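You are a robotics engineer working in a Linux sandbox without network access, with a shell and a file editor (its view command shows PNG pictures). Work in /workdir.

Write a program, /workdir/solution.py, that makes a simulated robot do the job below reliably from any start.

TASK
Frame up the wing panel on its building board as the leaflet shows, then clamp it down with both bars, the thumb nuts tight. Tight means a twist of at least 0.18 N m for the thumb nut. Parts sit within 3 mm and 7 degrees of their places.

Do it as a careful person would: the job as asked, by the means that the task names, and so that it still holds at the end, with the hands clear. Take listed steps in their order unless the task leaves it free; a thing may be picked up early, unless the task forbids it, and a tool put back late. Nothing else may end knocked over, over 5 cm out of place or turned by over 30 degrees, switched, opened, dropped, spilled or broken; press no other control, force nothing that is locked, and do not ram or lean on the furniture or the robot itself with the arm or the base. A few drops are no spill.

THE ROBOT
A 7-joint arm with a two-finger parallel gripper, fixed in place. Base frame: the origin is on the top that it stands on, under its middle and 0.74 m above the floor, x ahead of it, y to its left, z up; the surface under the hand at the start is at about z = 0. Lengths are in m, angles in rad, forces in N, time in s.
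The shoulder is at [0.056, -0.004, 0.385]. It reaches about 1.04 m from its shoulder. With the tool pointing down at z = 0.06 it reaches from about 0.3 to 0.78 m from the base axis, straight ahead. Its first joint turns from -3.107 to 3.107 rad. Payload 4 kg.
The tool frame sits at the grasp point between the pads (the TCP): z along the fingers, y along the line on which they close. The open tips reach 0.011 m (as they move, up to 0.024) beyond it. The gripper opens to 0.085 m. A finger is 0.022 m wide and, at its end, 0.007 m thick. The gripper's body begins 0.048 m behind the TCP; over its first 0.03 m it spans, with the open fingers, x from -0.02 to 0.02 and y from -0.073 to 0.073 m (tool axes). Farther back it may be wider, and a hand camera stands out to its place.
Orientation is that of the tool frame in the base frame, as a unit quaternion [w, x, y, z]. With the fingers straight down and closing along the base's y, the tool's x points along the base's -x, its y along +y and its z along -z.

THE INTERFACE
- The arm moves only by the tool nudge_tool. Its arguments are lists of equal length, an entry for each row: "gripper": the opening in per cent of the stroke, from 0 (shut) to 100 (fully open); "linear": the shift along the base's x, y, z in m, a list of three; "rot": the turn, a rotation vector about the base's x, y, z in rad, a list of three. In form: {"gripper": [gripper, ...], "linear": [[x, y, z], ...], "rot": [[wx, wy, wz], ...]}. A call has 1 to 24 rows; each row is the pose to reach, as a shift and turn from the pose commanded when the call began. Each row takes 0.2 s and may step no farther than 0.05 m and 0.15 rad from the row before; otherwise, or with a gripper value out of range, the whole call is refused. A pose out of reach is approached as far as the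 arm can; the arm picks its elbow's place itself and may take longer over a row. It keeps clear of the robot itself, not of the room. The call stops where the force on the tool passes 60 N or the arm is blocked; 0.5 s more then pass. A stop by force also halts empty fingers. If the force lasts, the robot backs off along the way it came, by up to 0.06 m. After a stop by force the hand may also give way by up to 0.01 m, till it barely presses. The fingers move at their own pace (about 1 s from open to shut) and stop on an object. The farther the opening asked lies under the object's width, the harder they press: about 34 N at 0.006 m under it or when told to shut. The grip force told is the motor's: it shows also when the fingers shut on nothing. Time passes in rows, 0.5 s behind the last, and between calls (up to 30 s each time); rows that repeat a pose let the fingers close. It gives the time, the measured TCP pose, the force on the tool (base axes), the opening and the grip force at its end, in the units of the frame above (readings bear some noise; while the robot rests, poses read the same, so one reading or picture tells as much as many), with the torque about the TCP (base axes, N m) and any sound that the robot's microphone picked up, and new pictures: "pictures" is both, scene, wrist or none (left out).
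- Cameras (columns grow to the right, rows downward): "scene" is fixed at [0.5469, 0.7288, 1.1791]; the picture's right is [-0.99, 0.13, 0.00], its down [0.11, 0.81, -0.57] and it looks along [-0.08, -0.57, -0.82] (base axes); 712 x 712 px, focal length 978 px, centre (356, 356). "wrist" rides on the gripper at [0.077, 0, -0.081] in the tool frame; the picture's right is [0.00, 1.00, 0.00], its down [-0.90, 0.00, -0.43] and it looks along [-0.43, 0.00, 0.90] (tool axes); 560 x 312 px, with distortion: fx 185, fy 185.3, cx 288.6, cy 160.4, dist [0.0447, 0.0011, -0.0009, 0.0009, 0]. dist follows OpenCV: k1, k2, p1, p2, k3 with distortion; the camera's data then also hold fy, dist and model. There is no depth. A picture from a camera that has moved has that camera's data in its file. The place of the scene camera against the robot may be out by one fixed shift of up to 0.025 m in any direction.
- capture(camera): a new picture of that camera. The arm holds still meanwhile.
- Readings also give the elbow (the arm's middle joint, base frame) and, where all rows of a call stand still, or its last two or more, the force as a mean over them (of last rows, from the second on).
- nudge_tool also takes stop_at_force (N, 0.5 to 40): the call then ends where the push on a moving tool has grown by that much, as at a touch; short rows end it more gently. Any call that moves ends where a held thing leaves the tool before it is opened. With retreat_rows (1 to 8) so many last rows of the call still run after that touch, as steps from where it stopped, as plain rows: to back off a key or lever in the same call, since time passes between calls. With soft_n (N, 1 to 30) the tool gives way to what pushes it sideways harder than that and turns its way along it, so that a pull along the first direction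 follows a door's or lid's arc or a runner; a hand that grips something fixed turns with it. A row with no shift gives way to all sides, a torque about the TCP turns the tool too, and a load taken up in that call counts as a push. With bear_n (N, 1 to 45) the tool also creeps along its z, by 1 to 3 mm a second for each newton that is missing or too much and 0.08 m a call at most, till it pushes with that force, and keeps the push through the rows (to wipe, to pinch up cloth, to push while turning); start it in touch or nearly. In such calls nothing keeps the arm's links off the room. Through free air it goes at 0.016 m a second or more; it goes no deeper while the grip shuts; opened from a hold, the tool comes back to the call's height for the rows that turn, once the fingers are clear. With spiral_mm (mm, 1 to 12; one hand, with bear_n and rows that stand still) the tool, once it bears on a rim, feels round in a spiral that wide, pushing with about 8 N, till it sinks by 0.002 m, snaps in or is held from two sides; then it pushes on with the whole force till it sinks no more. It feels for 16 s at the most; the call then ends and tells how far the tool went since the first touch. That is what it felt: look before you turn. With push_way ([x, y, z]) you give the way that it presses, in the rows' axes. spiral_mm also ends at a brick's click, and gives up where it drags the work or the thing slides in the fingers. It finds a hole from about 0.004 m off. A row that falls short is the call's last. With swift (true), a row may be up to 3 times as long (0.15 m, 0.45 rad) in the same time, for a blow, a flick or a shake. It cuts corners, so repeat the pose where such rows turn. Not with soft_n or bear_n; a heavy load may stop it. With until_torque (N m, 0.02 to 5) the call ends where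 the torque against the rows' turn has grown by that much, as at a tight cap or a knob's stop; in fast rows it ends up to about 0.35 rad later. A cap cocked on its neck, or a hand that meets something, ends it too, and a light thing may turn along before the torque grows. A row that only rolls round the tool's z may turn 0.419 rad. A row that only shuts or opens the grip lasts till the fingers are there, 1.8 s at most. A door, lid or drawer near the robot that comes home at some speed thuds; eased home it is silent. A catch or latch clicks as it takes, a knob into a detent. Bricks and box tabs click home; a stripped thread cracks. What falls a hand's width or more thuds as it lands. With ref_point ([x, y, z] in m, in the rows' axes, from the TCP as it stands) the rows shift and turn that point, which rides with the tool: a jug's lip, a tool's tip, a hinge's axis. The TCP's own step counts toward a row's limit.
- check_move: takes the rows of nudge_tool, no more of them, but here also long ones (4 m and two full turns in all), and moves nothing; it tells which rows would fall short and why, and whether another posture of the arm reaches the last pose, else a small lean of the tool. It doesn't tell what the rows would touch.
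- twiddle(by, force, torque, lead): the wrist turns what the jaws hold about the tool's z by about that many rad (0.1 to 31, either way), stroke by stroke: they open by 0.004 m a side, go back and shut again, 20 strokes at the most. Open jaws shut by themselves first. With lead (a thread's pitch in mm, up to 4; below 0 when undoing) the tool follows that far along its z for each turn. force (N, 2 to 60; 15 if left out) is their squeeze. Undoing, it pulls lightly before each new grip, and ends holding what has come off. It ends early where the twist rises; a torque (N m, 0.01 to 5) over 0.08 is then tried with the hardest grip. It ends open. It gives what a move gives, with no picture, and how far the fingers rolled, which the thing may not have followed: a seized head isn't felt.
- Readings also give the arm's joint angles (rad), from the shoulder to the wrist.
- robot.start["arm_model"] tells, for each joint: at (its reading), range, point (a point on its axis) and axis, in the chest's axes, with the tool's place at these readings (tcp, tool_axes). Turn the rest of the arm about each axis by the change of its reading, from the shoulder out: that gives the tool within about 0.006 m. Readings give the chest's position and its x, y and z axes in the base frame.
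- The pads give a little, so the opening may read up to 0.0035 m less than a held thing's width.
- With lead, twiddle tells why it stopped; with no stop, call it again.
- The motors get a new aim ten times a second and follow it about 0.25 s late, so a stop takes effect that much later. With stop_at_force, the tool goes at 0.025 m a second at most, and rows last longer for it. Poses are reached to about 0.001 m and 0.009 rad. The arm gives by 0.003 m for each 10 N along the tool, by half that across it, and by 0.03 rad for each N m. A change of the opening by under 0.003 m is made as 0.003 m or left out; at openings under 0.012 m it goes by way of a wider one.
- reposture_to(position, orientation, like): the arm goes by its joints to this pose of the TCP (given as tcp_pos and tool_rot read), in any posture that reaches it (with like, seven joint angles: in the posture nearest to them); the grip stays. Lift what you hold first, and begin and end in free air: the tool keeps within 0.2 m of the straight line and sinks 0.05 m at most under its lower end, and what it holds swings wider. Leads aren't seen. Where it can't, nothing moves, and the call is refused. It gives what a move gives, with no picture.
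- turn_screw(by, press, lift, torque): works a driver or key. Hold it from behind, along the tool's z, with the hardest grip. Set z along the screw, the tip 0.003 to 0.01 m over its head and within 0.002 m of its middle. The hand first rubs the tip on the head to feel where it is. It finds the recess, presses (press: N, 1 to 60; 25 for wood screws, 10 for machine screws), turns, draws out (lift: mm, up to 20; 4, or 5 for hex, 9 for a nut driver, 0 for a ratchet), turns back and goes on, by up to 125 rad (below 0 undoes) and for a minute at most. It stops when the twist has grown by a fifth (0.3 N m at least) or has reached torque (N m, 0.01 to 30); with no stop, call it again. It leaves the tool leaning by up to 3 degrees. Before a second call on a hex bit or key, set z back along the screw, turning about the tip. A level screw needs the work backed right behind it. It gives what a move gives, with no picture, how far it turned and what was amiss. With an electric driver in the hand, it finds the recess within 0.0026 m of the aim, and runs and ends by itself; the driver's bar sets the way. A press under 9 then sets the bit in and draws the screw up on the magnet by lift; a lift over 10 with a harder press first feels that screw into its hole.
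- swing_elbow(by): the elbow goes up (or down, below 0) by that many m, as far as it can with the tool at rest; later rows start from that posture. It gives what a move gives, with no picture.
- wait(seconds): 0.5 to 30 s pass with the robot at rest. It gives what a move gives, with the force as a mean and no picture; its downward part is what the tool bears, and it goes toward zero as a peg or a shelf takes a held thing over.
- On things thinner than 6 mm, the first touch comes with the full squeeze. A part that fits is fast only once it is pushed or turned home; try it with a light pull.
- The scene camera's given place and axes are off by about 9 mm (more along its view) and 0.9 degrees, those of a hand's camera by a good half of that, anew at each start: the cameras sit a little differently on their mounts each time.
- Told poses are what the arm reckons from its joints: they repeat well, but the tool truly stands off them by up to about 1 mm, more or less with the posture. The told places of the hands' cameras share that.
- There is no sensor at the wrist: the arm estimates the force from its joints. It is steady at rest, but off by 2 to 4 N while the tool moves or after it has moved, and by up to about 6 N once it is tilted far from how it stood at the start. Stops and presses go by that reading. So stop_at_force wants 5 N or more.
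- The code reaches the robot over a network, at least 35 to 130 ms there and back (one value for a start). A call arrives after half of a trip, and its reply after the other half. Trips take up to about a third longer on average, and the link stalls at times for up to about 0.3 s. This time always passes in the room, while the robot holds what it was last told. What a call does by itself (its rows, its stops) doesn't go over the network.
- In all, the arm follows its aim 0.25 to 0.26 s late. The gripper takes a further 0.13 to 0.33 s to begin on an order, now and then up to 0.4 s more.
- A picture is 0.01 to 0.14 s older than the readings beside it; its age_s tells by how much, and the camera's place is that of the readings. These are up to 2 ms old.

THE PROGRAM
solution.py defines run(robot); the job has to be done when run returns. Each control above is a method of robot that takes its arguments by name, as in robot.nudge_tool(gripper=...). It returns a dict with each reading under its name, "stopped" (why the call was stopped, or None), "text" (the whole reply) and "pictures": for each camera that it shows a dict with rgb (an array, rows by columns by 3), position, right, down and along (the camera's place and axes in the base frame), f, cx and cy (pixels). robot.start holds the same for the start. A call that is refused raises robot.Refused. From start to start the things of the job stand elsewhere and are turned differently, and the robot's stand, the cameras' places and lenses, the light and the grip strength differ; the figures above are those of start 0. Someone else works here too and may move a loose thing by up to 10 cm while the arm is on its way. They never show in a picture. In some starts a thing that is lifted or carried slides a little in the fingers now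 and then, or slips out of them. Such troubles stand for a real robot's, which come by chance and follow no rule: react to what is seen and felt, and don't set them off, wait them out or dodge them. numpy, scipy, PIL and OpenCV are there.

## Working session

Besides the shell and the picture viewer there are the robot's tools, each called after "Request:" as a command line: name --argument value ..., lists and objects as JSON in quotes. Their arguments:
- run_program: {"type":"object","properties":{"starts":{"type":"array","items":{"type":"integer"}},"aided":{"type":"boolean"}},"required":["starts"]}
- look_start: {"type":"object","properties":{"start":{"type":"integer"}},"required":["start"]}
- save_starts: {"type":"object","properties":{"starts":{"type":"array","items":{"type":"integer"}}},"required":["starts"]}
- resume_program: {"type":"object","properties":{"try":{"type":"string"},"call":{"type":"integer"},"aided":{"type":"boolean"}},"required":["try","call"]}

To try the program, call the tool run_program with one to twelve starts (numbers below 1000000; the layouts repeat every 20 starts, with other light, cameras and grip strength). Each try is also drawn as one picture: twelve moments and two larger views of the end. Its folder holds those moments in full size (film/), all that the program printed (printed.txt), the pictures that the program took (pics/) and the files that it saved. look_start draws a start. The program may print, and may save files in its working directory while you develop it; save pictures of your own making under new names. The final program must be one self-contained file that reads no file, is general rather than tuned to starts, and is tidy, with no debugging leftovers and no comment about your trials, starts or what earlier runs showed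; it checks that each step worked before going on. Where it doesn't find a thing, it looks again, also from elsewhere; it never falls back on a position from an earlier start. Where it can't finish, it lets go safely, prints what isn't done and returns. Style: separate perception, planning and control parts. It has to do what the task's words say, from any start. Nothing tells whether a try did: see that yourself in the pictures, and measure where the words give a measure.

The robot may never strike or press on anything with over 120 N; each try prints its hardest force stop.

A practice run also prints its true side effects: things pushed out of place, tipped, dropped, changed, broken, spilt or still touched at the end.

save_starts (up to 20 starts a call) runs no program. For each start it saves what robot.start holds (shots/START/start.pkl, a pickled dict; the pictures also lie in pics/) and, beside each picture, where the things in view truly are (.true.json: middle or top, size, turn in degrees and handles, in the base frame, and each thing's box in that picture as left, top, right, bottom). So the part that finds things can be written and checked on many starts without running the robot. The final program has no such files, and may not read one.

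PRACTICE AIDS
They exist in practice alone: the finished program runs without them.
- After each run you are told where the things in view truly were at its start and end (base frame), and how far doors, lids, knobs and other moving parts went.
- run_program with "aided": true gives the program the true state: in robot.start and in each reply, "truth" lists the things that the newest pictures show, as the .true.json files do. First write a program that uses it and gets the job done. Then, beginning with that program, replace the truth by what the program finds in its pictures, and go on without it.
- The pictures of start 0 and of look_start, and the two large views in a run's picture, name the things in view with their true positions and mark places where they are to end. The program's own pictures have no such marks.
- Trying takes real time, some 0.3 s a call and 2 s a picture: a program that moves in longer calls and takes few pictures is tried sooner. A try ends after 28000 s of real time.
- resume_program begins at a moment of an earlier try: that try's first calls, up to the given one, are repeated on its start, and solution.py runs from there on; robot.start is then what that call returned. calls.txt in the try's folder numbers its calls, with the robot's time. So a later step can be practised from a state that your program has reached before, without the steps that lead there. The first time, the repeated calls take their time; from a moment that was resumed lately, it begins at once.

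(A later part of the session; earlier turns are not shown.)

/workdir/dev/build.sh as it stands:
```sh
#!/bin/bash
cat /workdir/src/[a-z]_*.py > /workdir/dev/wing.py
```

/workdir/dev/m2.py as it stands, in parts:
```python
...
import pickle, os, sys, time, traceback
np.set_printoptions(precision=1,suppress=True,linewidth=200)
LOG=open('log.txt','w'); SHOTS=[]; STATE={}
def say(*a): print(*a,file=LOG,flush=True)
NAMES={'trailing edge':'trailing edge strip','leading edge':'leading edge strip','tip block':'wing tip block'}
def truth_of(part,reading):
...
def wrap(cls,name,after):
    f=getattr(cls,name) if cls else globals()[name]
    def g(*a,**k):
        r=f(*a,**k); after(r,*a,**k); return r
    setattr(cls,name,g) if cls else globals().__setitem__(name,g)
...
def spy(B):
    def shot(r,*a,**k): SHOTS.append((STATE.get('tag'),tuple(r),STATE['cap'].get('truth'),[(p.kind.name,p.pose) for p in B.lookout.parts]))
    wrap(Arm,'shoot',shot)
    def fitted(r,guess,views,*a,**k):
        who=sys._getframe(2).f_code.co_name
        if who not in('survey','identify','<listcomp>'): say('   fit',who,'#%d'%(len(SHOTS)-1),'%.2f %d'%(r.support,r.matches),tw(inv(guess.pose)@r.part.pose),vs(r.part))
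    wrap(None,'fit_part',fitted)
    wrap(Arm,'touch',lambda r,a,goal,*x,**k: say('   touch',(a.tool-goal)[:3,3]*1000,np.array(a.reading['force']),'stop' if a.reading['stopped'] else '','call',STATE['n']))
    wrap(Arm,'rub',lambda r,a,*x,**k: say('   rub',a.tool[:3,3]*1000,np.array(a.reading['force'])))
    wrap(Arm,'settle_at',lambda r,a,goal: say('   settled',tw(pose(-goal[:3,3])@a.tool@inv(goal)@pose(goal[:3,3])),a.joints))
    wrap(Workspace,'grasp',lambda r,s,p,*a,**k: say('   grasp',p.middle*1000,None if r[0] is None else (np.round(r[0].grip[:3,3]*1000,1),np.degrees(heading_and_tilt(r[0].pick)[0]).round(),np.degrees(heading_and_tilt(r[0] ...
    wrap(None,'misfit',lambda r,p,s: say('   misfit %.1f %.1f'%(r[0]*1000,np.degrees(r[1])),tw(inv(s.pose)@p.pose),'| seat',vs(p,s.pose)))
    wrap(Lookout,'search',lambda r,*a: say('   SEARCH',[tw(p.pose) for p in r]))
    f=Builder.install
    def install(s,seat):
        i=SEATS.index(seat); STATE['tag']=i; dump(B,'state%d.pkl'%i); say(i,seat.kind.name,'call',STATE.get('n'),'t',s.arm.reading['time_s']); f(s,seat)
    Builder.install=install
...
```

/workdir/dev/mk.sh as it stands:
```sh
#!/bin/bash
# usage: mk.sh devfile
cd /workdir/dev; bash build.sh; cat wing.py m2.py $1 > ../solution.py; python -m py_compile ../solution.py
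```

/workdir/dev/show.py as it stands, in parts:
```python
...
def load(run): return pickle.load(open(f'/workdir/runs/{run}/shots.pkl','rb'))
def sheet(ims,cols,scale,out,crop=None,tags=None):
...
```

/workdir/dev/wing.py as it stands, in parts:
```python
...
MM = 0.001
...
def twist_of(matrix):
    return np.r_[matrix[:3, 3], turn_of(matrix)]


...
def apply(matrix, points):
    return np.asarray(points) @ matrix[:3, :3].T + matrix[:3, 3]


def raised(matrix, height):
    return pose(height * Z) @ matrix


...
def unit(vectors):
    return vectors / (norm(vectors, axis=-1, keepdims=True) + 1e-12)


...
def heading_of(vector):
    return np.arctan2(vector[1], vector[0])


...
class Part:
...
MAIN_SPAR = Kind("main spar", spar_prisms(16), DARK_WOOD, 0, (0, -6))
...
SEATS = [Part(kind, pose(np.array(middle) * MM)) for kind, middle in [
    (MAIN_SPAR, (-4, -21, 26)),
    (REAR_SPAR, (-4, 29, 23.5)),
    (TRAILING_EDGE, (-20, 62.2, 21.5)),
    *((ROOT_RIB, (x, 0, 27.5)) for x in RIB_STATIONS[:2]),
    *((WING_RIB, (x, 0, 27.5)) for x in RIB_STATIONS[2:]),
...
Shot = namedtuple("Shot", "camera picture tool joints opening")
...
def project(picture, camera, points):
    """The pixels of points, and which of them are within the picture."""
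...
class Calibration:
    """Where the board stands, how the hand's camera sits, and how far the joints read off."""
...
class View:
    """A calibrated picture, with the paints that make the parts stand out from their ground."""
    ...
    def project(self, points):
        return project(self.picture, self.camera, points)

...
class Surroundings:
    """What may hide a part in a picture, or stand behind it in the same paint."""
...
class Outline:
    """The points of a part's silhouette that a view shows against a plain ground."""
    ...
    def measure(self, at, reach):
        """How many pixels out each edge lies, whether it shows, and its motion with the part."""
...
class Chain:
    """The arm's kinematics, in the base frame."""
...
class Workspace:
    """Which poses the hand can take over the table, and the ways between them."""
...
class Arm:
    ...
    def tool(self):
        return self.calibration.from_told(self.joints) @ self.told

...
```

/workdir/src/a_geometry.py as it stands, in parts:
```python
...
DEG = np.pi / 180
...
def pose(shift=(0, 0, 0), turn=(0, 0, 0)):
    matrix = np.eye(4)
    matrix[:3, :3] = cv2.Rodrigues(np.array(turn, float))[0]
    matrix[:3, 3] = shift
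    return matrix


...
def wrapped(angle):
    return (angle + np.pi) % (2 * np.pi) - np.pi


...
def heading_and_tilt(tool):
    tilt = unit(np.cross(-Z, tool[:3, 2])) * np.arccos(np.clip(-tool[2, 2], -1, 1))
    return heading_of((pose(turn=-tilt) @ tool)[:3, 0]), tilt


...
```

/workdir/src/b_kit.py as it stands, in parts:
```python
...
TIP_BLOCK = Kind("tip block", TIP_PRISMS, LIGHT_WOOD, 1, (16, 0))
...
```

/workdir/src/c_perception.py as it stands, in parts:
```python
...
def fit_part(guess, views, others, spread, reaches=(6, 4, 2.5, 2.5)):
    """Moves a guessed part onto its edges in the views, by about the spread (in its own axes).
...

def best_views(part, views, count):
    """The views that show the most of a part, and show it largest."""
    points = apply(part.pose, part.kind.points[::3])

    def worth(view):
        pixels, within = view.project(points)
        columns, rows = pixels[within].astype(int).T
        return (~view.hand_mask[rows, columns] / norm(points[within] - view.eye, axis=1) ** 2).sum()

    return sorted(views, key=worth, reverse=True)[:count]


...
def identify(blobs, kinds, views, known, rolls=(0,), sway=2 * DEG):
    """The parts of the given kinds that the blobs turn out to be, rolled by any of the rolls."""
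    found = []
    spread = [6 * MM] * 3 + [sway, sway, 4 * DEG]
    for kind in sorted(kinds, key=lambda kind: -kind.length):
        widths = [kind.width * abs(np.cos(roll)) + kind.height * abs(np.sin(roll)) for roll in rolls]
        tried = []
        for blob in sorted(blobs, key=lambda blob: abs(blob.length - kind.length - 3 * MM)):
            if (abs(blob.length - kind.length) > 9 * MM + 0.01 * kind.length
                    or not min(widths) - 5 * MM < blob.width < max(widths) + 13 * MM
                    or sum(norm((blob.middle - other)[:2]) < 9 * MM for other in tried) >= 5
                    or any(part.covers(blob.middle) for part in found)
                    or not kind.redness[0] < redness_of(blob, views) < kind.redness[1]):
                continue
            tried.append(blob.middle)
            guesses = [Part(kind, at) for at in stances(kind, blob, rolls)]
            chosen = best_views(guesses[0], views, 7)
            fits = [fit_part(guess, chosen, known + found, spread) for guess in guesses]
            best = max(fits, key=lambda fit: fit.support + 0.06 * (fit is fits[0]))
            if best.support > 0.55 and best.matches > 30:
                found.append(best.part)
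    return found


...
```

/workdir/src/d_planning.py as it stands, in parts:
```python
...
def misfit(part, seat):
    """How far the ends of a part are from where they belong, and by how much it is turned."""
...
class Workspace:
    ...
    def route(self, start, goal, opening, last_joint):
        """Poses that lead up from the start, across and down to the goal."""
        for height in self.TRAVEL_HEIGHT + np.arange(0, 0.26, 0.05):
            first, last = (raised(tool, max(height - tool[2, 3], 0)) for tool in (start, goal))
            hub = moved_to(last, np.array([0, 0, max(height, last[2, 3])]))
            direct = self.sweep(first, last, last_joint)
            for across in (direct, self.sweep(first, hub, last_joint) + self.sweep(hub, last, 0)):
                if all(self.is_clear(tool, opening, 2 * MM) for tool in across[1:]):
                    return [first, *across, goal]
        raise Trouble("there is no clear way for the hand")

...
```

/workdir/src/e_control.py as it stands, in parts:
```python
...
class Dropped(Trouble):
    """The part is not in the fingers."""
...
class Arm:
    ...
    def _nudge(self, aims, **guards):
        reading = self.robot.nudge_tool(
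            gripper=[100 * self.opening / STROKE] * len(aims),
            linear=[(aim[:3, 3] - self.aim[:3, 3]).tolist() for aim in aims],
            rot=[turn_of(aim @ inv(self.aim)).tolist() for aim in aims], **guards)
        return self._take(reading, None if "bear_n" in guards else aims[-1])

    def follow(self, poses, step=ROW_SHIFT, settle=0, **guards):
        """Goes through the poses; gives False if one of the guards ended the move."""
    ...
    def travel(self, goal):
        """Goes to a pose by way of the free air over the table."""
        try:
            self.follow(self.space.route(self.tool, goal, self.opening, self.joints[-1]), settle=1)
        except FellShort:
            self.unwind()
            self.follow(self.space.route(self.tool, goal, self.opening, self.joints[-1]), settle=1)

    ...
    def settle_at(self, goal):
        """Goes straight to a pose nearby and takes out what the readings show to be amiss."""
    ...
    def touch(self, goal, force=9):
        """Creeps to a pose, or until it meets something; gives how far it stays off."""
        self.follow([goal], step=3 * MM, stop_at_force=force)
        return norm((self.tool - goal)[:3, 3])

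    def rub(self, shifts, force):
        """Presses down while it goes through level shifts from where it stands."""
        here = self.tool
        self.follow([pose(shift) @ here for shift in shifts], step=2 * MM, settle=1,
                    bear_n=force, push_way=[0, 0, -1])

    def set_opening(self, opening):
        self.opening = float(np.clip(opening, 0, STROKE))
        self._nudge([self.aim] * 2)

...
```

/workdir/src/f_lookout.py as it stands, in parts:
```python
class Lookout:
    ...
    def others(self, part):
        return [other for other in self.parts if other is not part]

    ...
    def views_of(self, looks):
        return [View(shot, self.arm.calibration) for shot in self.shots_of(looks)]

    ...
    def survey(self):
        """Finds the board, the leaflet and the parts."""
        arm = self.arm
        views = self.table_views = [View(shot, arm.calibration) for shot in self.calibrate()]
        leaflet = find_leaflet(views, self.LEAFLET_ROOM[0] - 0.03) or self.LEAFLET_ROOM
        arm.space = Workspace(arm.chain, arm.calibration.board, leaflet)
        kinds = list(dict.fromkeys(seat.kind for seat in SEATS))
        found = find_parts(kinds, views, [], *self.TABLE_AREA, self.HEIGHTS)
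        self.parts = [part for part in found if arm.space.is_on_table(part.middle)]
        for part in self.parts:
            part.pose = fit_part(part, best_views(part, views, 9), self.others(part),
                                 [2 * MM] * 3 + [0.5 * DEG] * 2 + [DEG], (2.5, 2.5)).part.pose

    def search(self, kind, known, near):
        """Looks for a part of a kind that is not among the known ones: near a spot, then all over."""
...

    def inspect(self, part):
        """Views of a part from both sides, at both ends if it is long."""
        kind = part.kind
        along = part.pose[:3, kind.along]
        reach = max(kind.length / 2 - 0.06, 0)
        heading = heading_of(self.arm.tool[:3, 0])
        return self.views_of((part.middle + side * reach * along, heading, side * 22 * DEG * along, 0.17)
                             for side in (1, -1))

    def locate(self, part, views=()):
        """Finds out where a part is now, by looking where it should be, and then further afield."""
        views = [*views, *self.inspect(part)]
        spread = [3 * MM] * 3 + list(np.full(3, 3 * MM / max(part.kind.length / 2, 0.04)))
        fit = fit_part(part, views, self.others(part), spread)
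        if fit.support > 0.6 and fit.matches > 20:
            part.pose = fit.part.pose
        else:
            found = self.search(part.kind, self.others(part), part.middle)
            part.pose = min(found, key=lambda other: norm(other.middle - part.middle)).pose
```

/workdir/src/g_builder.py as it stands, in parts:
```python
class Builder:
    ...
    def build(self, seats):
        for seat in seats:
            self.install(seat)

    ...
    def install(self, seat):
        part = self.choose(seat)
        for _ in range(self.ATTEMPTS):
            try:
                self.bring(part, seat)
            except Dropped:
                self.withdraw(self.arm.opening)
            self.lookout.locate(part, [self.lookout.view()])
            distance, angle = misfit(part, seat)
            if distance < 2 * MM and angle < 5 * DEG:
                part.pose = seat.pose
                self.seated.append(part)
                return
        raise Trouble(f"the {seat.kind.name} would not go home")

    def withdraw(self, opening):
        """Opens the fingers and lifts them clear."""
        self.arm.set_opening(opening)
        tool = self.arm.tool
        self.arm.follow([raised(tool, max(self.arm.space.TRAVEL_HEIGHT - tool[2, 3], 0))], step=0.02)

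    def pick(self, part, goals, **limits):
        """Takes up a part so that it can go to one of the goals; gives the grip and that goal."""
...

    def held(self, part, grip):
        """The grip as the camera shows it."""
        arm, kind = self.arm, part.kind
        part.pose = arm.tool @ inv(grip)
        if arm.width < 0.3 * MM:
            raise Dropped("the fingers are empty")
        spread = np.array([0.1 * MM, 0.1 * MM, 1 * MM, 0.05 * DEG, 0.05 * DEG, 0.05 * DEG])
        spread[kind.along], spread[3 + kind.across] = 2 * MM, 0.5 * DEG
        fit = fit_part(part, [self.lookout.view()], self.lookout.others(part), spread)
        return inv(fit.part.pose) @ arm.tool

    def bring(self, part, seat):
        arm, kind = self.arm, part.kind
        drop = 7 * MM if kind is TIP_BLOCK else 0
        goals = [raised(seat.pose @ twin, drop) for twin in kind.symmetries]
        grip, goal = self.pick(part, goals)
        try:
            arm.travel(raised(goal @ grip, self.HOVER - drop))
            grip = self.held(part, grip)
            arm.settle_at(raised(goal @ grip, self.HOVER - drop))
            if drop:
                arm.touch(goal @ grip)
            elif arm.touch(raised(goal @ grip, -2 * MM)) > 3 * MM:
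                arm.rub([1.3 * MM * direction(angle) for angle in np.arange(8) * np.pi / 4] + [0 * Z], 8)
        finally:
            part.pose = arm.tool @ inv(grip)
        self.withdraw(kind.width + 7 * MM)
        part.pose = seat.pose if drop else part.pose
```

```bash
cd /workdir; cat dev/sv.py dev/show.py; ls runs/014_start9 runs/014_start9/film | head -40; sed -n 85,100p runs/014_start9/calls.txt | cut -c1-260
```

```text
import pickle,cv2,numpy as np
from wing import *
from show import sheet
np.set_printoptions(precision=3,suppress=True,linewidth=170)
def load(run):
    d=pickle.load(open(f'/workdir/runs/{run}/survey.pkl','rb')); d['log']=[(t,Shot(*s)) for t,s in d['log']]; return d
import os
PLAN=Plan()
def prep(run):
    d=load(run); chain=Chain(d['start']); cal=Calibration(chain,d['board']); f=f'/workdir/runs/{run}/calib.pkl'
    if not os.path.exists(f):
        S=[]
        for t,s in d['log']:
            if s.camera!='wrist': continue
            g=PLAN.search(s.picture,cal.camera(s),(0,0),0.03,np.array([-4,0,4])*DEG,(-0.01,0,0.01))
            if g is not None: S.append((s,g))
        cal.fit(S)
        pic=d['start']['pictures']['scene']; g=PLAN.search(pic,told_camera(pic),(0.35,0),0.4,np.arange(0,360,4)*DEG)
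        white=dict(wrist=PLAN.paper_colour(S),scene=PLAN.paper_colour([(Shot('scene',pic,0,0,0),g)]))
        pickle.dump(dict(board=cal.board,mount=cal.mount,offsets=cal.offsets,scene_camera=g.camera,white=white),open(f,'wb'))
    cal.__dict__.update(pickle.load(open(f,'rb')))
    return d,chain,cal
RUNS=['013_start%d'%i for i in (0,2,8,13,15,17,18)]+['012_start7']
import pickle, sys, cv2, numpy as np
def load(run): return pickle.load(open(f'/workdir/runs/{run}/shots.pkl','rb'))
def sheet(ims,cols,scale,out,crop=None,tags=None):
    o=[]
    for k,im in enumerate(ims):
        if crop: im=im[crop[1]:crop[3],crop[0]:crop[2]]
        im=cv2.resize(im,None,fx=scale,fy=scale,interpolation=cv2.INTER_CUBIC)[...,::-1].copy()
        if tags: cv2.putText(im,tags[k],(4,16),0,0.5,(0,0,255),1)
        o.append(im)
    while len(o)%cols: o.append(o[0]*0)
    cv2.imwrite(out,np.vstack([np.hstack(o[i:i+cols]) for i in range(0,len(o),cols)]))
runs/014_start9:
calls.txt
film
film.png
log.txt
pics
printed.txt
shots.pkl
solution.py
state0.pkl
state1.pkl
stateend.pkl

runs/014_start9/film:
00_0s.png
01_9s.png
02_31s.png
03_43s.png
04_58s.png
05_76s.png
06_98s.png
07_111s.png
08_126s.png
09_141s.png
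10_168s.png
11_178s.png
85 146.8 s nudge_tool
86 146.9 s capture
87 149.3 s swing_elbow
88 151.7 s nudge_tool
89 151.8 s capture
90 152.8 s nudge_tool
91 153.8 s nudge_tool
92 154.8 s nudge_tool
93 155.8 s nudge_tool
94 157.8 s nudge_tool
95 159.4 s nudge_tool
96 160.7 s nudge_tool
97 161.7 s nudge_tool
98 162.5 s nudge_tool
99 162.6 s capture
100 164.8 s nudge_tool
```

```bash
cd /workdir/dev; cat > rv.py <<'EOF'
# load a run of the real program
import pickle,cv2,numpy as np,os
from wing import *
from show import sheet
np.set_printoptions(precision=2,suppress=True,linewidth=200)
K={s.kind.name:s.kind for s in SEATS}
class Run:
    def __init__(s,name):
        s.name=name; d=s.state=pickle.load(open(f'/workdir/runs/{name}/stateend.pkl','rb'))
        s.chain=Chain(d['start']); s.cal=Calibration(s.chain,None); s.cal.__dict__.update(d['cal']); s.TB=d['TB']
        s.S=pickle.load(open(f'/workdir/runs/{name}/shots.pkl','rb')); s._v={}
        s.space=Workspace(s.chain,s.cal.board,d['leaflet'])
    def view(s,i):
        if i not in s._v: s._v[i]=View(Shot(*s.S[i][1]),s.cal)
        return s._v[i]
    def parts(s,i): return [Part(K[n],p) for n,p in s.S[i][3]]
    def truth(s,i):
        t=s.S[i][2]; t=t['things'] if isinstance(t,dict) else t
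        return [(x['name'],apply(inv(s.TB),x['centre'])*1000,x['yaw']-np.degrees(heading_of(s.TB[:3,0])),x['tilt']) for x in t]
def tw(m):
    t=twist_of(m); return np.r_[t[:3]*1000,np.degrees(t[3:])]
def overlay(view,part,others,scale=3,reach=2.5,centre=None,size=None,paint=False):
    im=view.picture['rgb']
    if paint: im=np.dstack([np.clip(view.paints[part.kind.paint]*600+60,0,255).astype(np.uint8)]*3)
    im=cv2.resize(im,None,fx=scale,fy=scale,interpolation=cv2.INTER_CUBIC).copy()
    o=Outline(view,part,Surroundings(others,part.kind.paint))
    if len(o.points):
        pl,sh,_=o.measure(part.pose,reach); px=view.project(apply(part.pose,o.points))[0]
        out=unit(view.project(apply(part.pose,o.points+0.2*MM*o.outward))[0]-px)
        for p,d,s_,n in zip(px,pl,sh,out):
            a=((p+0.5)*scale-0.5); b=((p+d*n+0.5)*scale-0.5)
            cv2.circle(im,tuple(np.int32(a*8)),10,(0,200,0) if s_ else (255,0,255),-1,cv2.LINE_AA,3)
            if s_: cv2.line(im,tuple(np.int32(a*8)),tuple(np.int32(b*8)),(255,0,0),1,cv2.LINE_AA,3)
    if centre is not None:
        c=(view.project(np.array(centre))[0]*scale).astype(int); w,h=size
        im=cv2.copyMakeBorder(im,h,h,w,w,0)[np.clip(c[1],0,im.shape[0])+h//2:,np.clip(c[0],0,im.shape[1])+w//2:][:h,:w]
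    return im
EOF
cat > t20.py <<'EOF'
from rv import *
R=Run('014_start0'); ims=[]
seat=SEATS[0]; oth=[p for p in R.parts(33) if p.kind is not MAIN_SPAR]
for i in (30,31,32,33): ims.append(overlay(R.view(i),seat if i>30 else Part(MAIN_SPAR,raised(seat.pose,0.024)),oth,scale=2))
sheet(ims,2,0.9,'/workdir/v/a.png')
R=Run('014_start9')
sheet([R.S[i][1][1]['rgb'] for i in (34,35,36,37)],2,1.7,'/workdir/v/b.png')
EOF
bash build.sh; python t20.py
```

```text
(no output)
```

View /workdir/v/a.png

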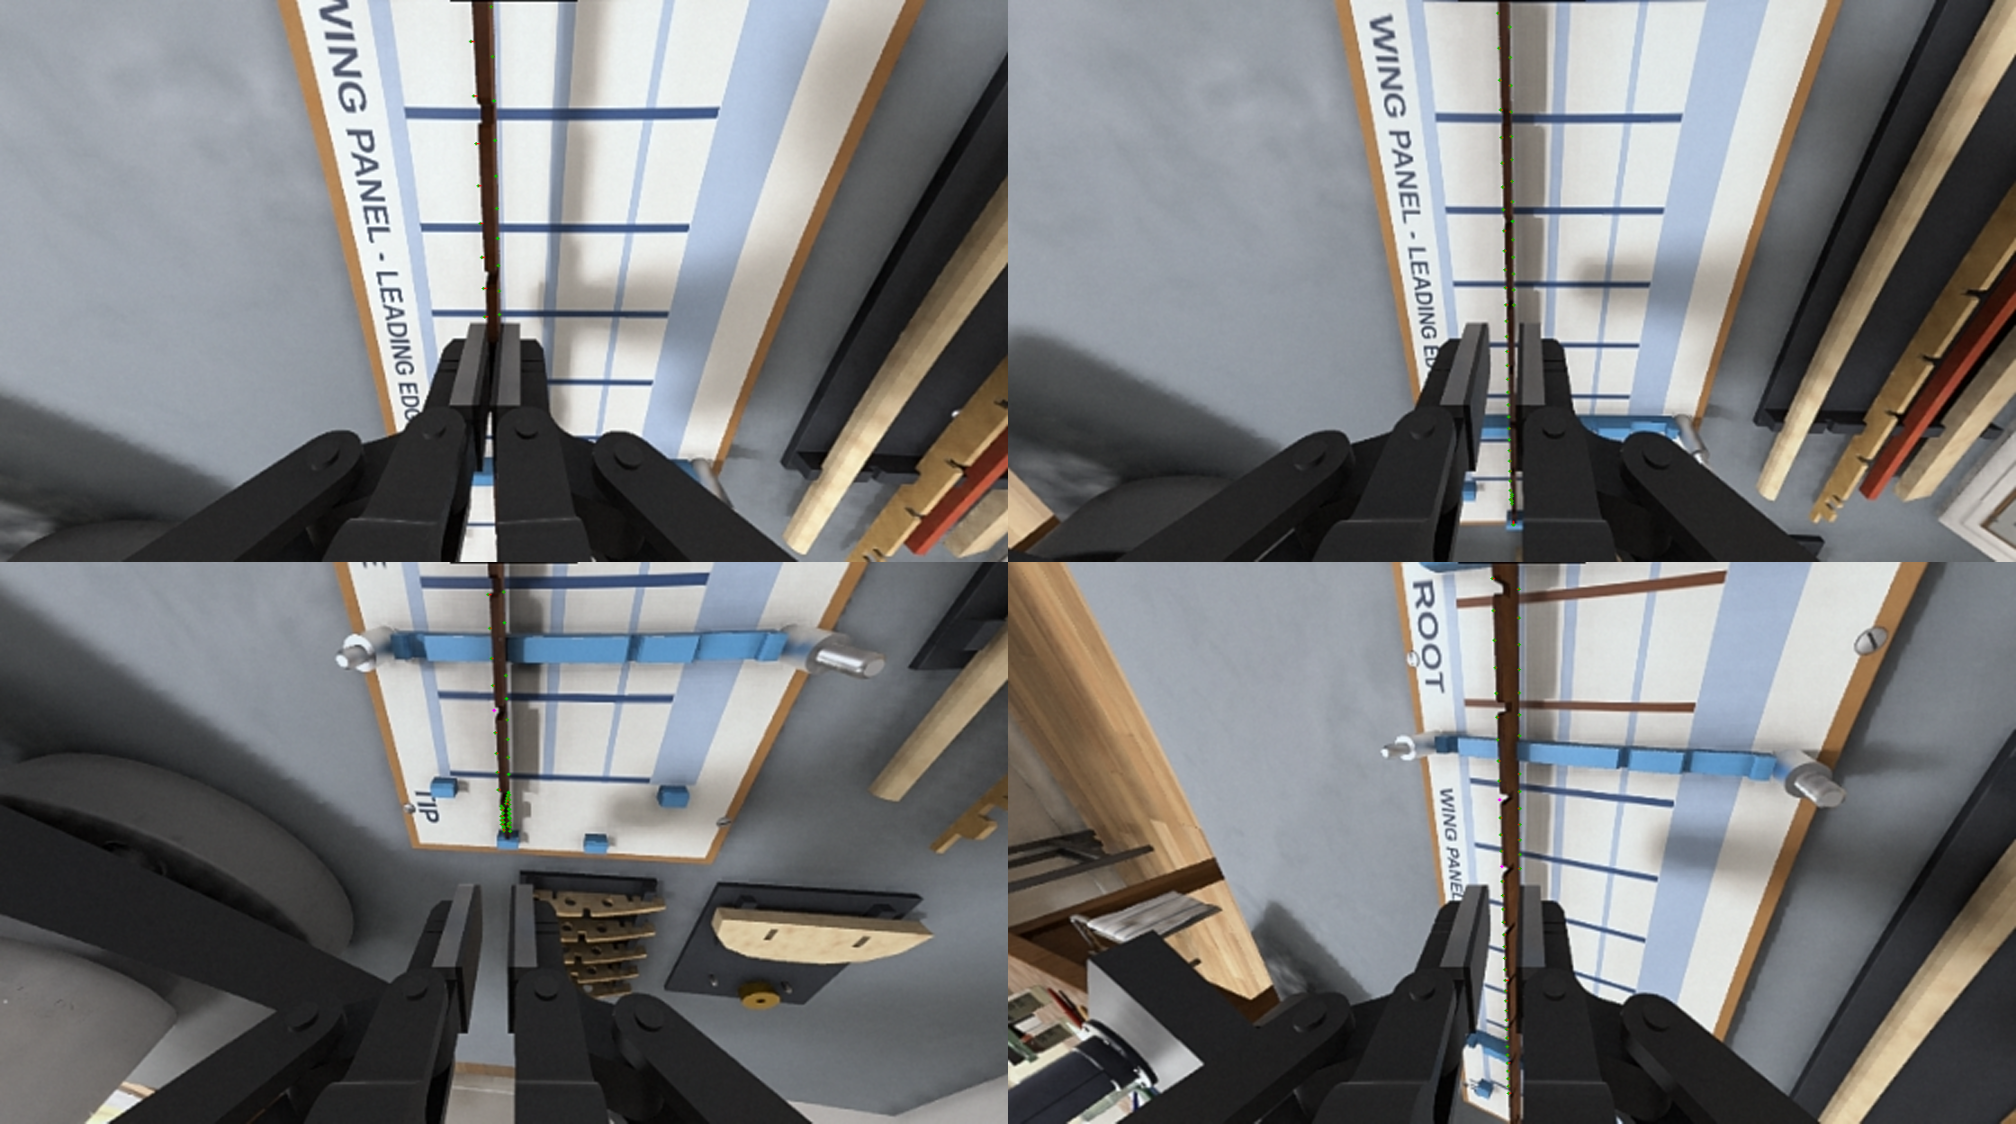

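View /workdir/v/b.png

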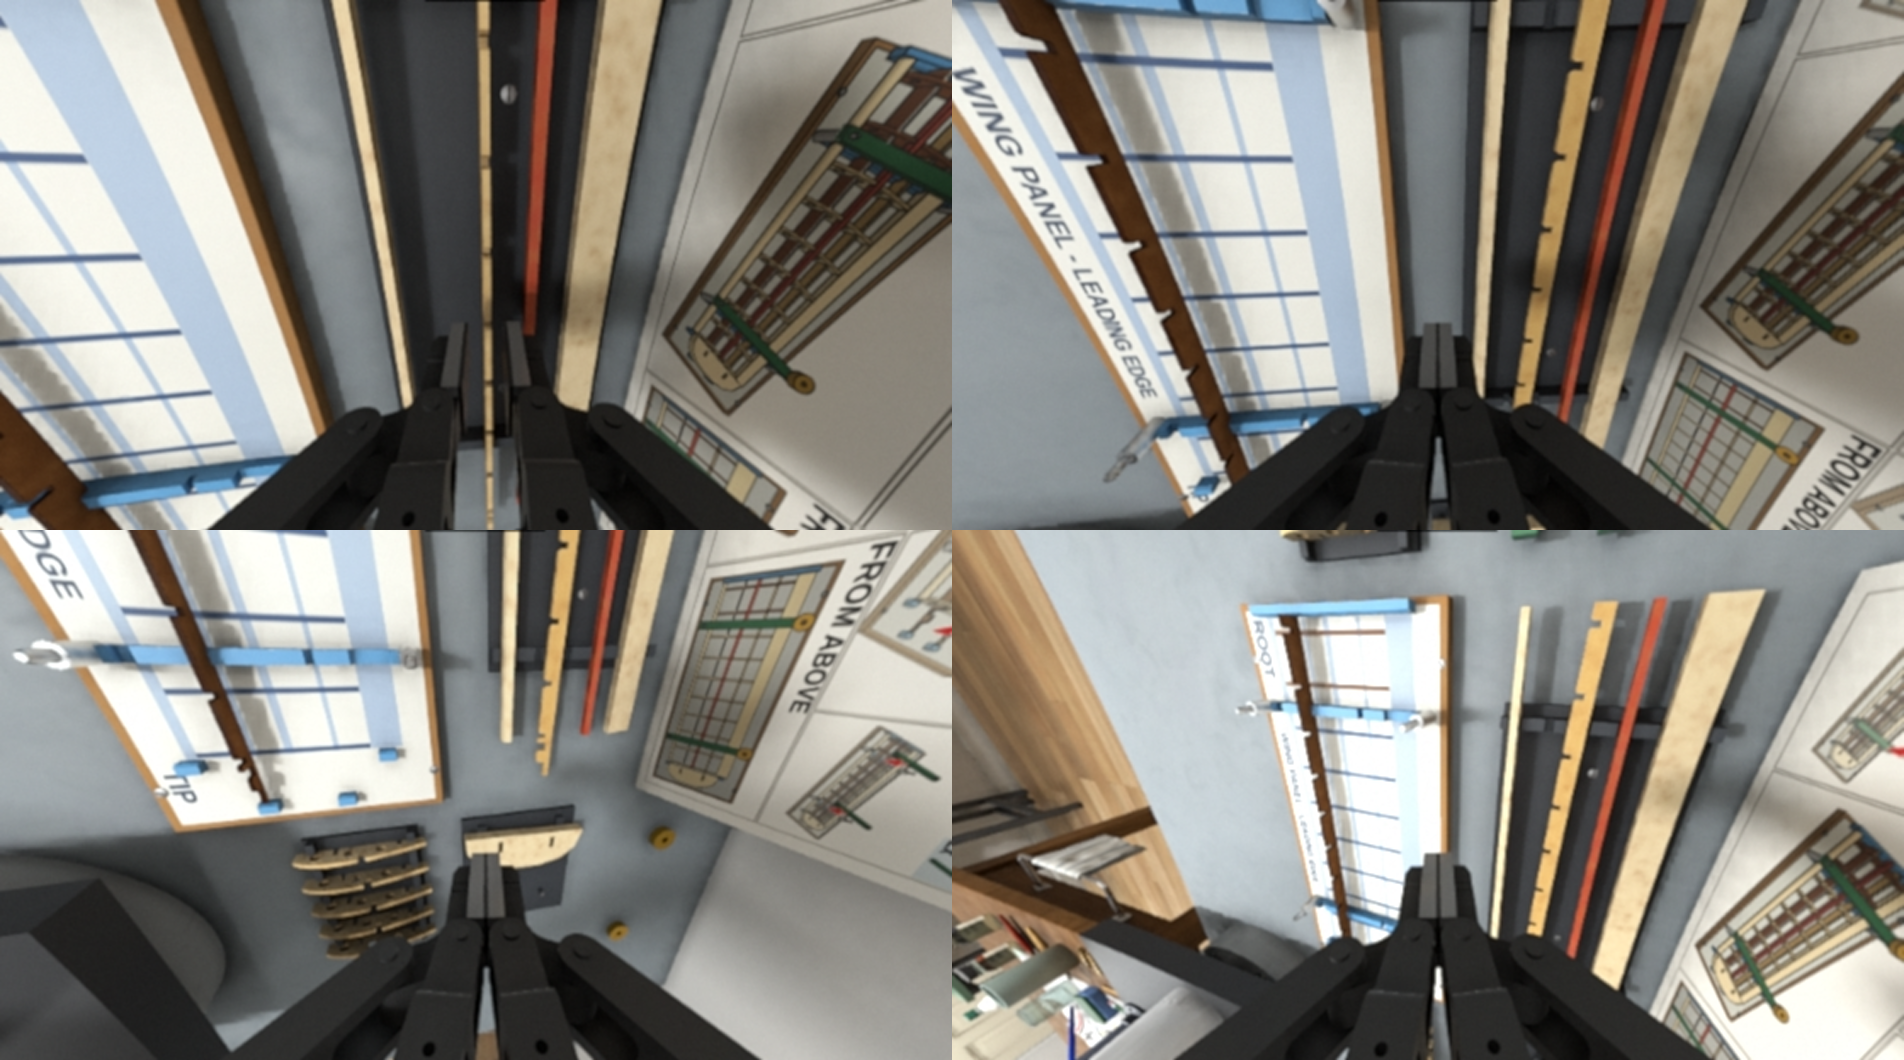

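```bash
cd /workdir; python - <<'EOF'
import re
p='src/c_perception.py'; s=open(p).read()
s=s.replace('''def best_views(part, views, count):''','''def rest_fit(guess, views, others, play):
    """Fits a part that lies within some play of a guess, and as squarely as the views allow."""
    kind = guess.kind
    spread = np.r_[[play] * 3, [play / max(kind.length / 2, 0.04)] * 3]
    spread[3 + kind.along] = 3 * DEG
    fits = [fit_part(guess, views, others, spread)]
    for axis in (kind.along, kind.across):
        at = fits[-1].part.pose
        slopes = at[2, :3][[(axis + 1) % 3, (axis + 2) % 3]]
        lean = wrapped(4 * np.arctan2(*slopes)) / 4
        if abs(lean) > 9 * DEG:
            break
        spread[3 + axis] = 0.01 * DEG
        square = Part(kind, at @ pose(turn=-lean * np.eye(3)[axis]))
        fits.append(fit_part(square, views, others, spread, (4, 2.5, 2.5)))
    least = max(fit.support for fit in fits) - 0.05
    return [fit for fit in fits if fit.support >= least][-1]


def best_views(part, views, count):''')
open(p,'w').write(s)
p='src/f_lookout.py'; s=open(p).read()
s=s.replace('''            part.pose = fit_part(part, best_views(part, views, 9), self.others(part),
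                                 [2 * MM] * 3 + [0.5 * DEG] * 2 + [DEG], (2.5, 2.5)).part.pose
''','''            part.pose = rest_fit(part, best_views(part, views, 9), self.others(part), 2 * MM).part.pose
''')
a=s.index('    def inspect(self, part):')
s=s[:a]+'''    def inspect(self, part):
        """Views of a part from both sides, at both ends if it is long."""
        kind = part.kind
        along = unit(part.pose[:3, kind.along] * (1, 1, 0))
        reach = kind.length / 2 - 0.02
        looks = [(reach, 1), (reach, -1), (-reach, -1), (-reach, 1)] if reach > 0.1 else [(0, 1), (0, -1)]
        heading = heading_of(self.arm.tool[:3, 0])
        return self.views_of((part.middle + shift * along, heading, side * 24 * DEG * along, 0.17)
                             for shift, side in looks)

    def locate(self, part, views=()):
        """Finds out where a part is now, by looking where it should be, and then further afield."""
        fit = rest_fit(part, [*views, *self.inspect(part)], self.others(part), 3 * MM)
        if fit.support < 0.6 or fit.matches < 20:
            found = self.search(part.kind, self.others(part), part.middle)
            part.pose = min(found, key=lambda other: norm(other.middle - part.middle)).pose
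            fit = rest_fit(part, self.inspect(part), self.others(part), 2 * MM)
        part.pose = fit.part.pose
'''
open(p,'w').write(s)
EOF
cd dev; bash build.sh; cat > t21.py <<'EOF'
from rv import *
import time
for run in ('014_start0','014_start9'):
    R=Run(run); P=R.parts(29); V=[R.view(i) for i in range(1,28) if R.S[i][1][0]=='wrist']; T=R.truth(0)+R.truth(28)
    t0=time.time()
    for p in P:
        f=rest_fit(p,best_views(p,V,9),[q for q in P if q is not p],2*MM)
        t=min(T,key=lambda t:norm(t[1]-p.middle*1000))
        print(p.kind.name.ljust(14),tw(p.pose),'->',tw(f.part.pose),'%.2f'%f.support,t[1]-f.part.middle*1000 if norm(t[1]-p.middle*1000)<9 else '')
    print(time.time()-t0)
EOF
python t21.py
```

```text
bar            [-315.    195.08   16.28    2.27    1.26  -89.84] -> [-315.56  195.05   16.01    0.     -0.    -89.94] 0.93 
bar            [-314.93  144.69   16.18    0.61    0.4   -89.99] -> [-314.99  144.7    16.24    0.     -0.    -89.98] 0.96 
main spar      [ -4.37 172.97  19.81   1.22   0.05   0.05] -> [ -4.28 172.99  19.75   0.     0.     0.06] 0.90 [-0.02  0.51  0.25]
rear spar      [ -4.21 194.55  18.11   3.5   -0.01   0.05] -> [ -4.34 194.59  18.17   0.     0.     0.05] 0.91 [-0.66  0.83 -0.17]
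trailing edge  [-20.35 247.05  15.32   2.92  -0.07   0.01] -> [-20.41 247.09  15.48   0.    -0.    -0.01] 0.97 [-0.15  0.66  0.52]
leading edge   [-20.33 149.99  18.04  -1.85   0.04   0.04] -> [-20.38 149.97  18.07  -0.     0.     0.03] 0.97 [-0.19  0.19 -1.07]
top stringer   [-20.25 216.96  16.26   4.43   0.05  -0.01] -> [-20.27 216.95  16.27  10.62   0.04  -0.02] 0.96 [-0.29  1.09 -0.27]
tip block      [262.31 170.34  16.64  -0.13   0.08   0.12] -> [262.31 170.29  16.63  -0.    -0.     0.08] 0.99 [-0.74  0.38  0.37]
root rib       [-271.     30.68   17.86    0.16   -0.8    -0.22] -> [-270.96   31.18   17.85   -0.     -0.     -0.21] 0.83 [-0.63 -0.51  0.15]
root rib       [-325.17   30.64   17.61    0.44   -0.18   -0.21] -> [-325.16   30.96   17.63    0.     -0.     -0.11] 0.85 [-0.17 -0.3   0.37]
wing rib       [-352.48   30.24   17.04    0.26   -2.51   -0.09] -> [-352.39   30.26   17.15    0.      0.     -0.11] 0.92 [0.2  0.4  0.85]
wing rib       [351.78  30.71  17.77   0.23  -0.92   0.13] -> [351.81  30.8   17.78   0.    -0.     0.1 ] 0.88 [-0.44  0.57  0.22]
wing rib       [324.57  30.6   17.78   0.18  -4.53  -0.04] -> [324.77  31.28  18.    -0.    -0.    -0.23] 0.86 [-0.26  0.1   0.  ]
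wing rib       [297.27  30.59  17.38  -0.34  -4.9    0.38] -> [297.76  31.13  17.88  -0.     0.    -0.24] 0.78 [-0.83 -0.46  0.12]
wing rib       [270.88  31.2   17.86  -0.08  -1.57   0.06] -> [270.97  31.14  17.86  -0.    -0.     0.  ] 0.79 [-0.91 -0.47  0.14]
wing rib       [-297.74   30.63   19.32    1.03   -1.04    0.2 ] -> [-297.72   30.47   18.94   -0.     -0.      0.13] 0.80 [-0.74  0.2  -0.94]
wing rib       [244.03  31.59  17.7   -0.42  -0.45   0.13] -> [244.04  31.32  17.65  -0.    -0.     0.1 ] 0.84 [-0.86 -0.65  0.35]
wing rib       [-244.22   30.8    17.64   -0.32   -3.26    0.06] -> [-244.11   30.96   17.62   -0.     -0.     -0.21] 0.84 [-0.61 -0.3   0.38]
thumb nut      [341.24 177.58  12.41   0.66   0.95  -3.24] -> [341.3  177.58  12.4    0.     0.03  -6.23] 0.79 
2.002052068710327
bar            [-313.36  183.86   15.66    1.25    1.1   -87.07] -> [-313.47  183.86   15.7     0.     -0.    -87.07] 0.91 
bar            [-315.32  144.9    15.93    1.4     0.61  -90.03] -> [-315.68  144.89   16.1     0.     -0.    -89.94] 0.91 [ 0.38  0.61 -0.1 ]
main spar      [ -3.96 172.93  19.86  -0.12   0.04   0.07] -> [ -4.03 172.92  19.84   0.     0.     0.07] 0.85 [-0.27  0.58  0.16]
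rear spar      [ -4.1  194.16  17.55   4.34  -0.27   0.12] -> [ -3.84 194.48  18.64   0.     0.     0.04] 0.86 [-0.46  1.02 -0.64]
trailing edge  [-20.09 247.09  15.37   6.04  -0.01   0.01] -> [-19.94 247.13  15.41   0.     0.     0.  ] 0.94 [-0.36  0.37  0.59]
leading edge   [-20.32 149.92  18.38  -2.94   0.07   0.  ] -> [-20.33 149.87  18.42  -0.     0.    -0.  ] 0.98 [ 0.03  0.63 -1.42]
top stringer   [-21.05 216.77  16.44   4.06  -0.06   0.02] -> [-21.19 216.77  16.54   0.    -0.     0.01] 0.95 [ 0.89  0.73 -0.54]
tip block      [263.39 170.5   16.56  -0.22  -0.67  -2.77] -> [263.41 170.42  16.51  -0.    -0.    -2.81] 0.96 [0.29 0.08 0.49]
root rib       [-325.04   29.82   17.26   -4.29   -2.01 -179.93] -> [-325.15   29.82   18.1    -0.01    5.14  179.83] 0.75 [-0.15  1.68 -0.1 ]
root rib       [-271.     31.8    18.17    0.16   -1.5    -0.21] -> [-270.97   31.96   18.17    0.      0.     -0.25] 0.81 [-0.33 -1.46 -0.17]
wing rib       [243.91  30.45  18.16  -0.47   4.    -0.36] -> [243.79  30.08  18.15  -0.     0.    -0.16] 0.83 [-0.09  0.42 -0.15]
wing rib       [351.8   30.79  18.11   0.65  -0.78   0.12] -> [351.82  31.39  18.14   0.     0.     0.02] 0.84 [-0.12 -0.89 -0.14]
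wing rib       [297.72  30.77  18.66  -0.34  -1.71  -0.13] -> [297.72  30.62  18.57  -0.    -0.    -0.25] 0.82 [-0.02 -0.12 -0.57]
wing rib       [324.85  30.92  18.96   0.73  -5.46  -0.12] -> [324.83  31.79  18.6    0.     0.    -0.3 ] 0.85 [-0.13 -1.29 -0.6 ]
wing rib       [270.66  30.52  18.59  -0.51  -1.12   0.01] -> [270.7   30.27  18.58  -0.    -0.    -0.1 ] 0.77 [ 0.    0.23 -0.58]
wing rib       [-352.51   30.4    17.52    0.03   -3.45    0.09] -> [-352.4    30.42   17.67    0.     -0.     -0.06] 0.87 [0.1  1.08 0.33]
wing rib       [-298.05   30.62   18.7    -0.59    0.02    0.18] -> [-298.     30.48   18.56   -0.     -0.      0.02] 0.76 [-0.3   1.02 -0.56]
wing rib       [-244.24   30.67   17.96    0.32   -4.89    0.02] -> [-244.08   31.66   17.93    0.      0.     -0.11] 0.81 [-0.22 -1.16  0.07]
thumb nut      [424.89 308.73   7.28   1.4    2.44 -90.25] -> [424.96 308.68   7.25  -0.    -0.   -91.21] 0.99 
thumb nut      [283.36 333.76   6.74   0.55   0.08 -90.08] -> [283.36 333.76   6.75   0.     0.   -90.65] 0.98 
2.040792465209961
```

```bash
cd /workdir; python - <<'EOF'
p='src/c_perception.py'; s=open(p).read()
s=s.replace("fit.support + 0.06 * (fit is fits[0])","fit.support + 0.12 * (fit is fits[0])")
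open(p,'w').write(s)
p='src/e_control.py'; s=open(p).read()
a=s.index('    def rub(self'); b=s.index('    def set_opening')
s=s[:a]+'''    def feel_in(self, width, force):
        """Bears down and feels round in a spiral until what it holds sinks in."""
        self._nudge([self.aim] * 2, bear_n=force, spiral_mm=width / MM, push_way=[0, 0, -1])

    def rub(self, shifts, force):
        """Presses down while it goes through level shifts from where it stands."""
        here = self.tool
        self.follow([pose(shift) @ here for shift in shifts], step=2 * MM, settle=1,
                    bear_n=force, push_way=[0, 0, -1])

'''+s[b:]
open(p,'w').write(s)
p='src/d_planning.py'; s=open(p).read()
s=s.replace('''                    return [first, *across, goal]''','''                    eased = [raised(start, rise) for rise in (8 * MM, 20 * MM)
                             if start[2, 3] + rise < first[2, 3]]
                    return [*eased, first, *across, goal]''')
open(p,'w').write(s)
p='src/g_builder.py'; s=open(p).read()
s=s.replace("if distance < 2 * MM and angle < 5 * DEG:","if distance < 2.5 * MM and angle < 6 * DEG:")
a=s.index('    def held(self')
s=s[:a]+'''    def held(self, part, grip):
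        """The grip, with any slide along the pads that the camera shows."""
        arm, kind = self.arm, part.kind
        part.pose = arm.tool @ inv(grip)
        if arm.width < 0.3 * MM:
            raise Dropped("the fingers are empty")
        spread = np.array([0.1 * MM] * 3 + [0.02 * DEG] * 3)
        spread[kind.along] = 3 * MM
        if kind.length > 0.2:
            return grip
        fit = fit_part(part, [self.lookout.view()], self.lookout.others(part), spread, (9, 5, 2.5))
        return inv(fit.part.pose) @ arm.tool

    def bring(self, part, seat):
        arm, kind = self.arm, part.kind
        drop = 7 * MM if kind is TIP_BLOCK else 0
        goals = [raised(seat.pose @ twin, drop) for twin in kind.symmetries]
        grip, goal = self.pick(part, goals)
        try:
            arm.travel(raised(goal @ grip, self.HOVER - drop))
            grip = self.held(part, grip)
            arm.settle_at(raised(goal @ grip, self.HOVER - drop))
            if drop:
                arm.touch(goal @ grip)
            elif arm.touch(raised(goal @ grip, -2 * MM)) > 3.5 * MM:
                arm.feel_in(4 * MM, 10)
        finally:
            part.pose = arm.tool @ inv(grip)
        self.withdraw(kind.width + 7 * MM)
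        part.pose = seat.pose if drop or misfit(part, seat)[0] < 4 * MM else part.pose
'''
open(p,'w').write(s)
p='dev/m2.py'; s=open(p).read()
s=s.replace("if who not in('survey','identify','<listcomp>')","if who not in('survey','identify','<listcomp>','rest_fit') and sys._getframe(3).f_code.co_name!='survey'")
s=s.replace("    wrap(None,'fit_part',fitted)","    wrap(None,'fit_part',fitted); wrap(None,'rest_fit',fitted)\n    wrap(Arm,'feel_in',lambda r,a,*x,**k: say('   feel',a.tool[:3,3]*1000,np.array(a.reading['force']),a.reading['text'][:330].replace(chr(10),' ')))")
s=s.replace("np.set_printoptions(precision=1,suppress=True,linewidth=200)","def _f(x): return '%.1f'%x\nnp.set_printoptions(formatter={'float':_f},linewidth=200)")
s=s.replace("def say(*a): print(*a,file=LOG,flush=True)","def say(*a):\n    with np.printoptions(formatter={'float':_f},linewidth=200): print(*a,file=LOG,flush=True)")
s=s.replace("(np.round(r[0].grip[:3,3]*1000,1),np.degrees(heading_and_tilt(r[0].pick)[0]).round(),np.degrees(heading_and_tilt(r[0].pick)[1]),round(r[0].opening,3))","np.r_[r[0].grip[:3,3]*1000,np.degrees(heading_and_tilt(r[0].pick)[0]),np.degrees(heading_and_tilt(r[0].pick)[1][:2]),r[0].opening*1000]")
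s=s.replace(",a.joints))","))")
open(p,'w').write(s)
EOF
cat > dev/d1.py <<'EOF'
RESUME=None
def DEV(B,first): B.build(SEATS[first:15])
EOF
dev/mk.sh d1.py
```

```text
bash: dev/mk.sh: Permission denied
```

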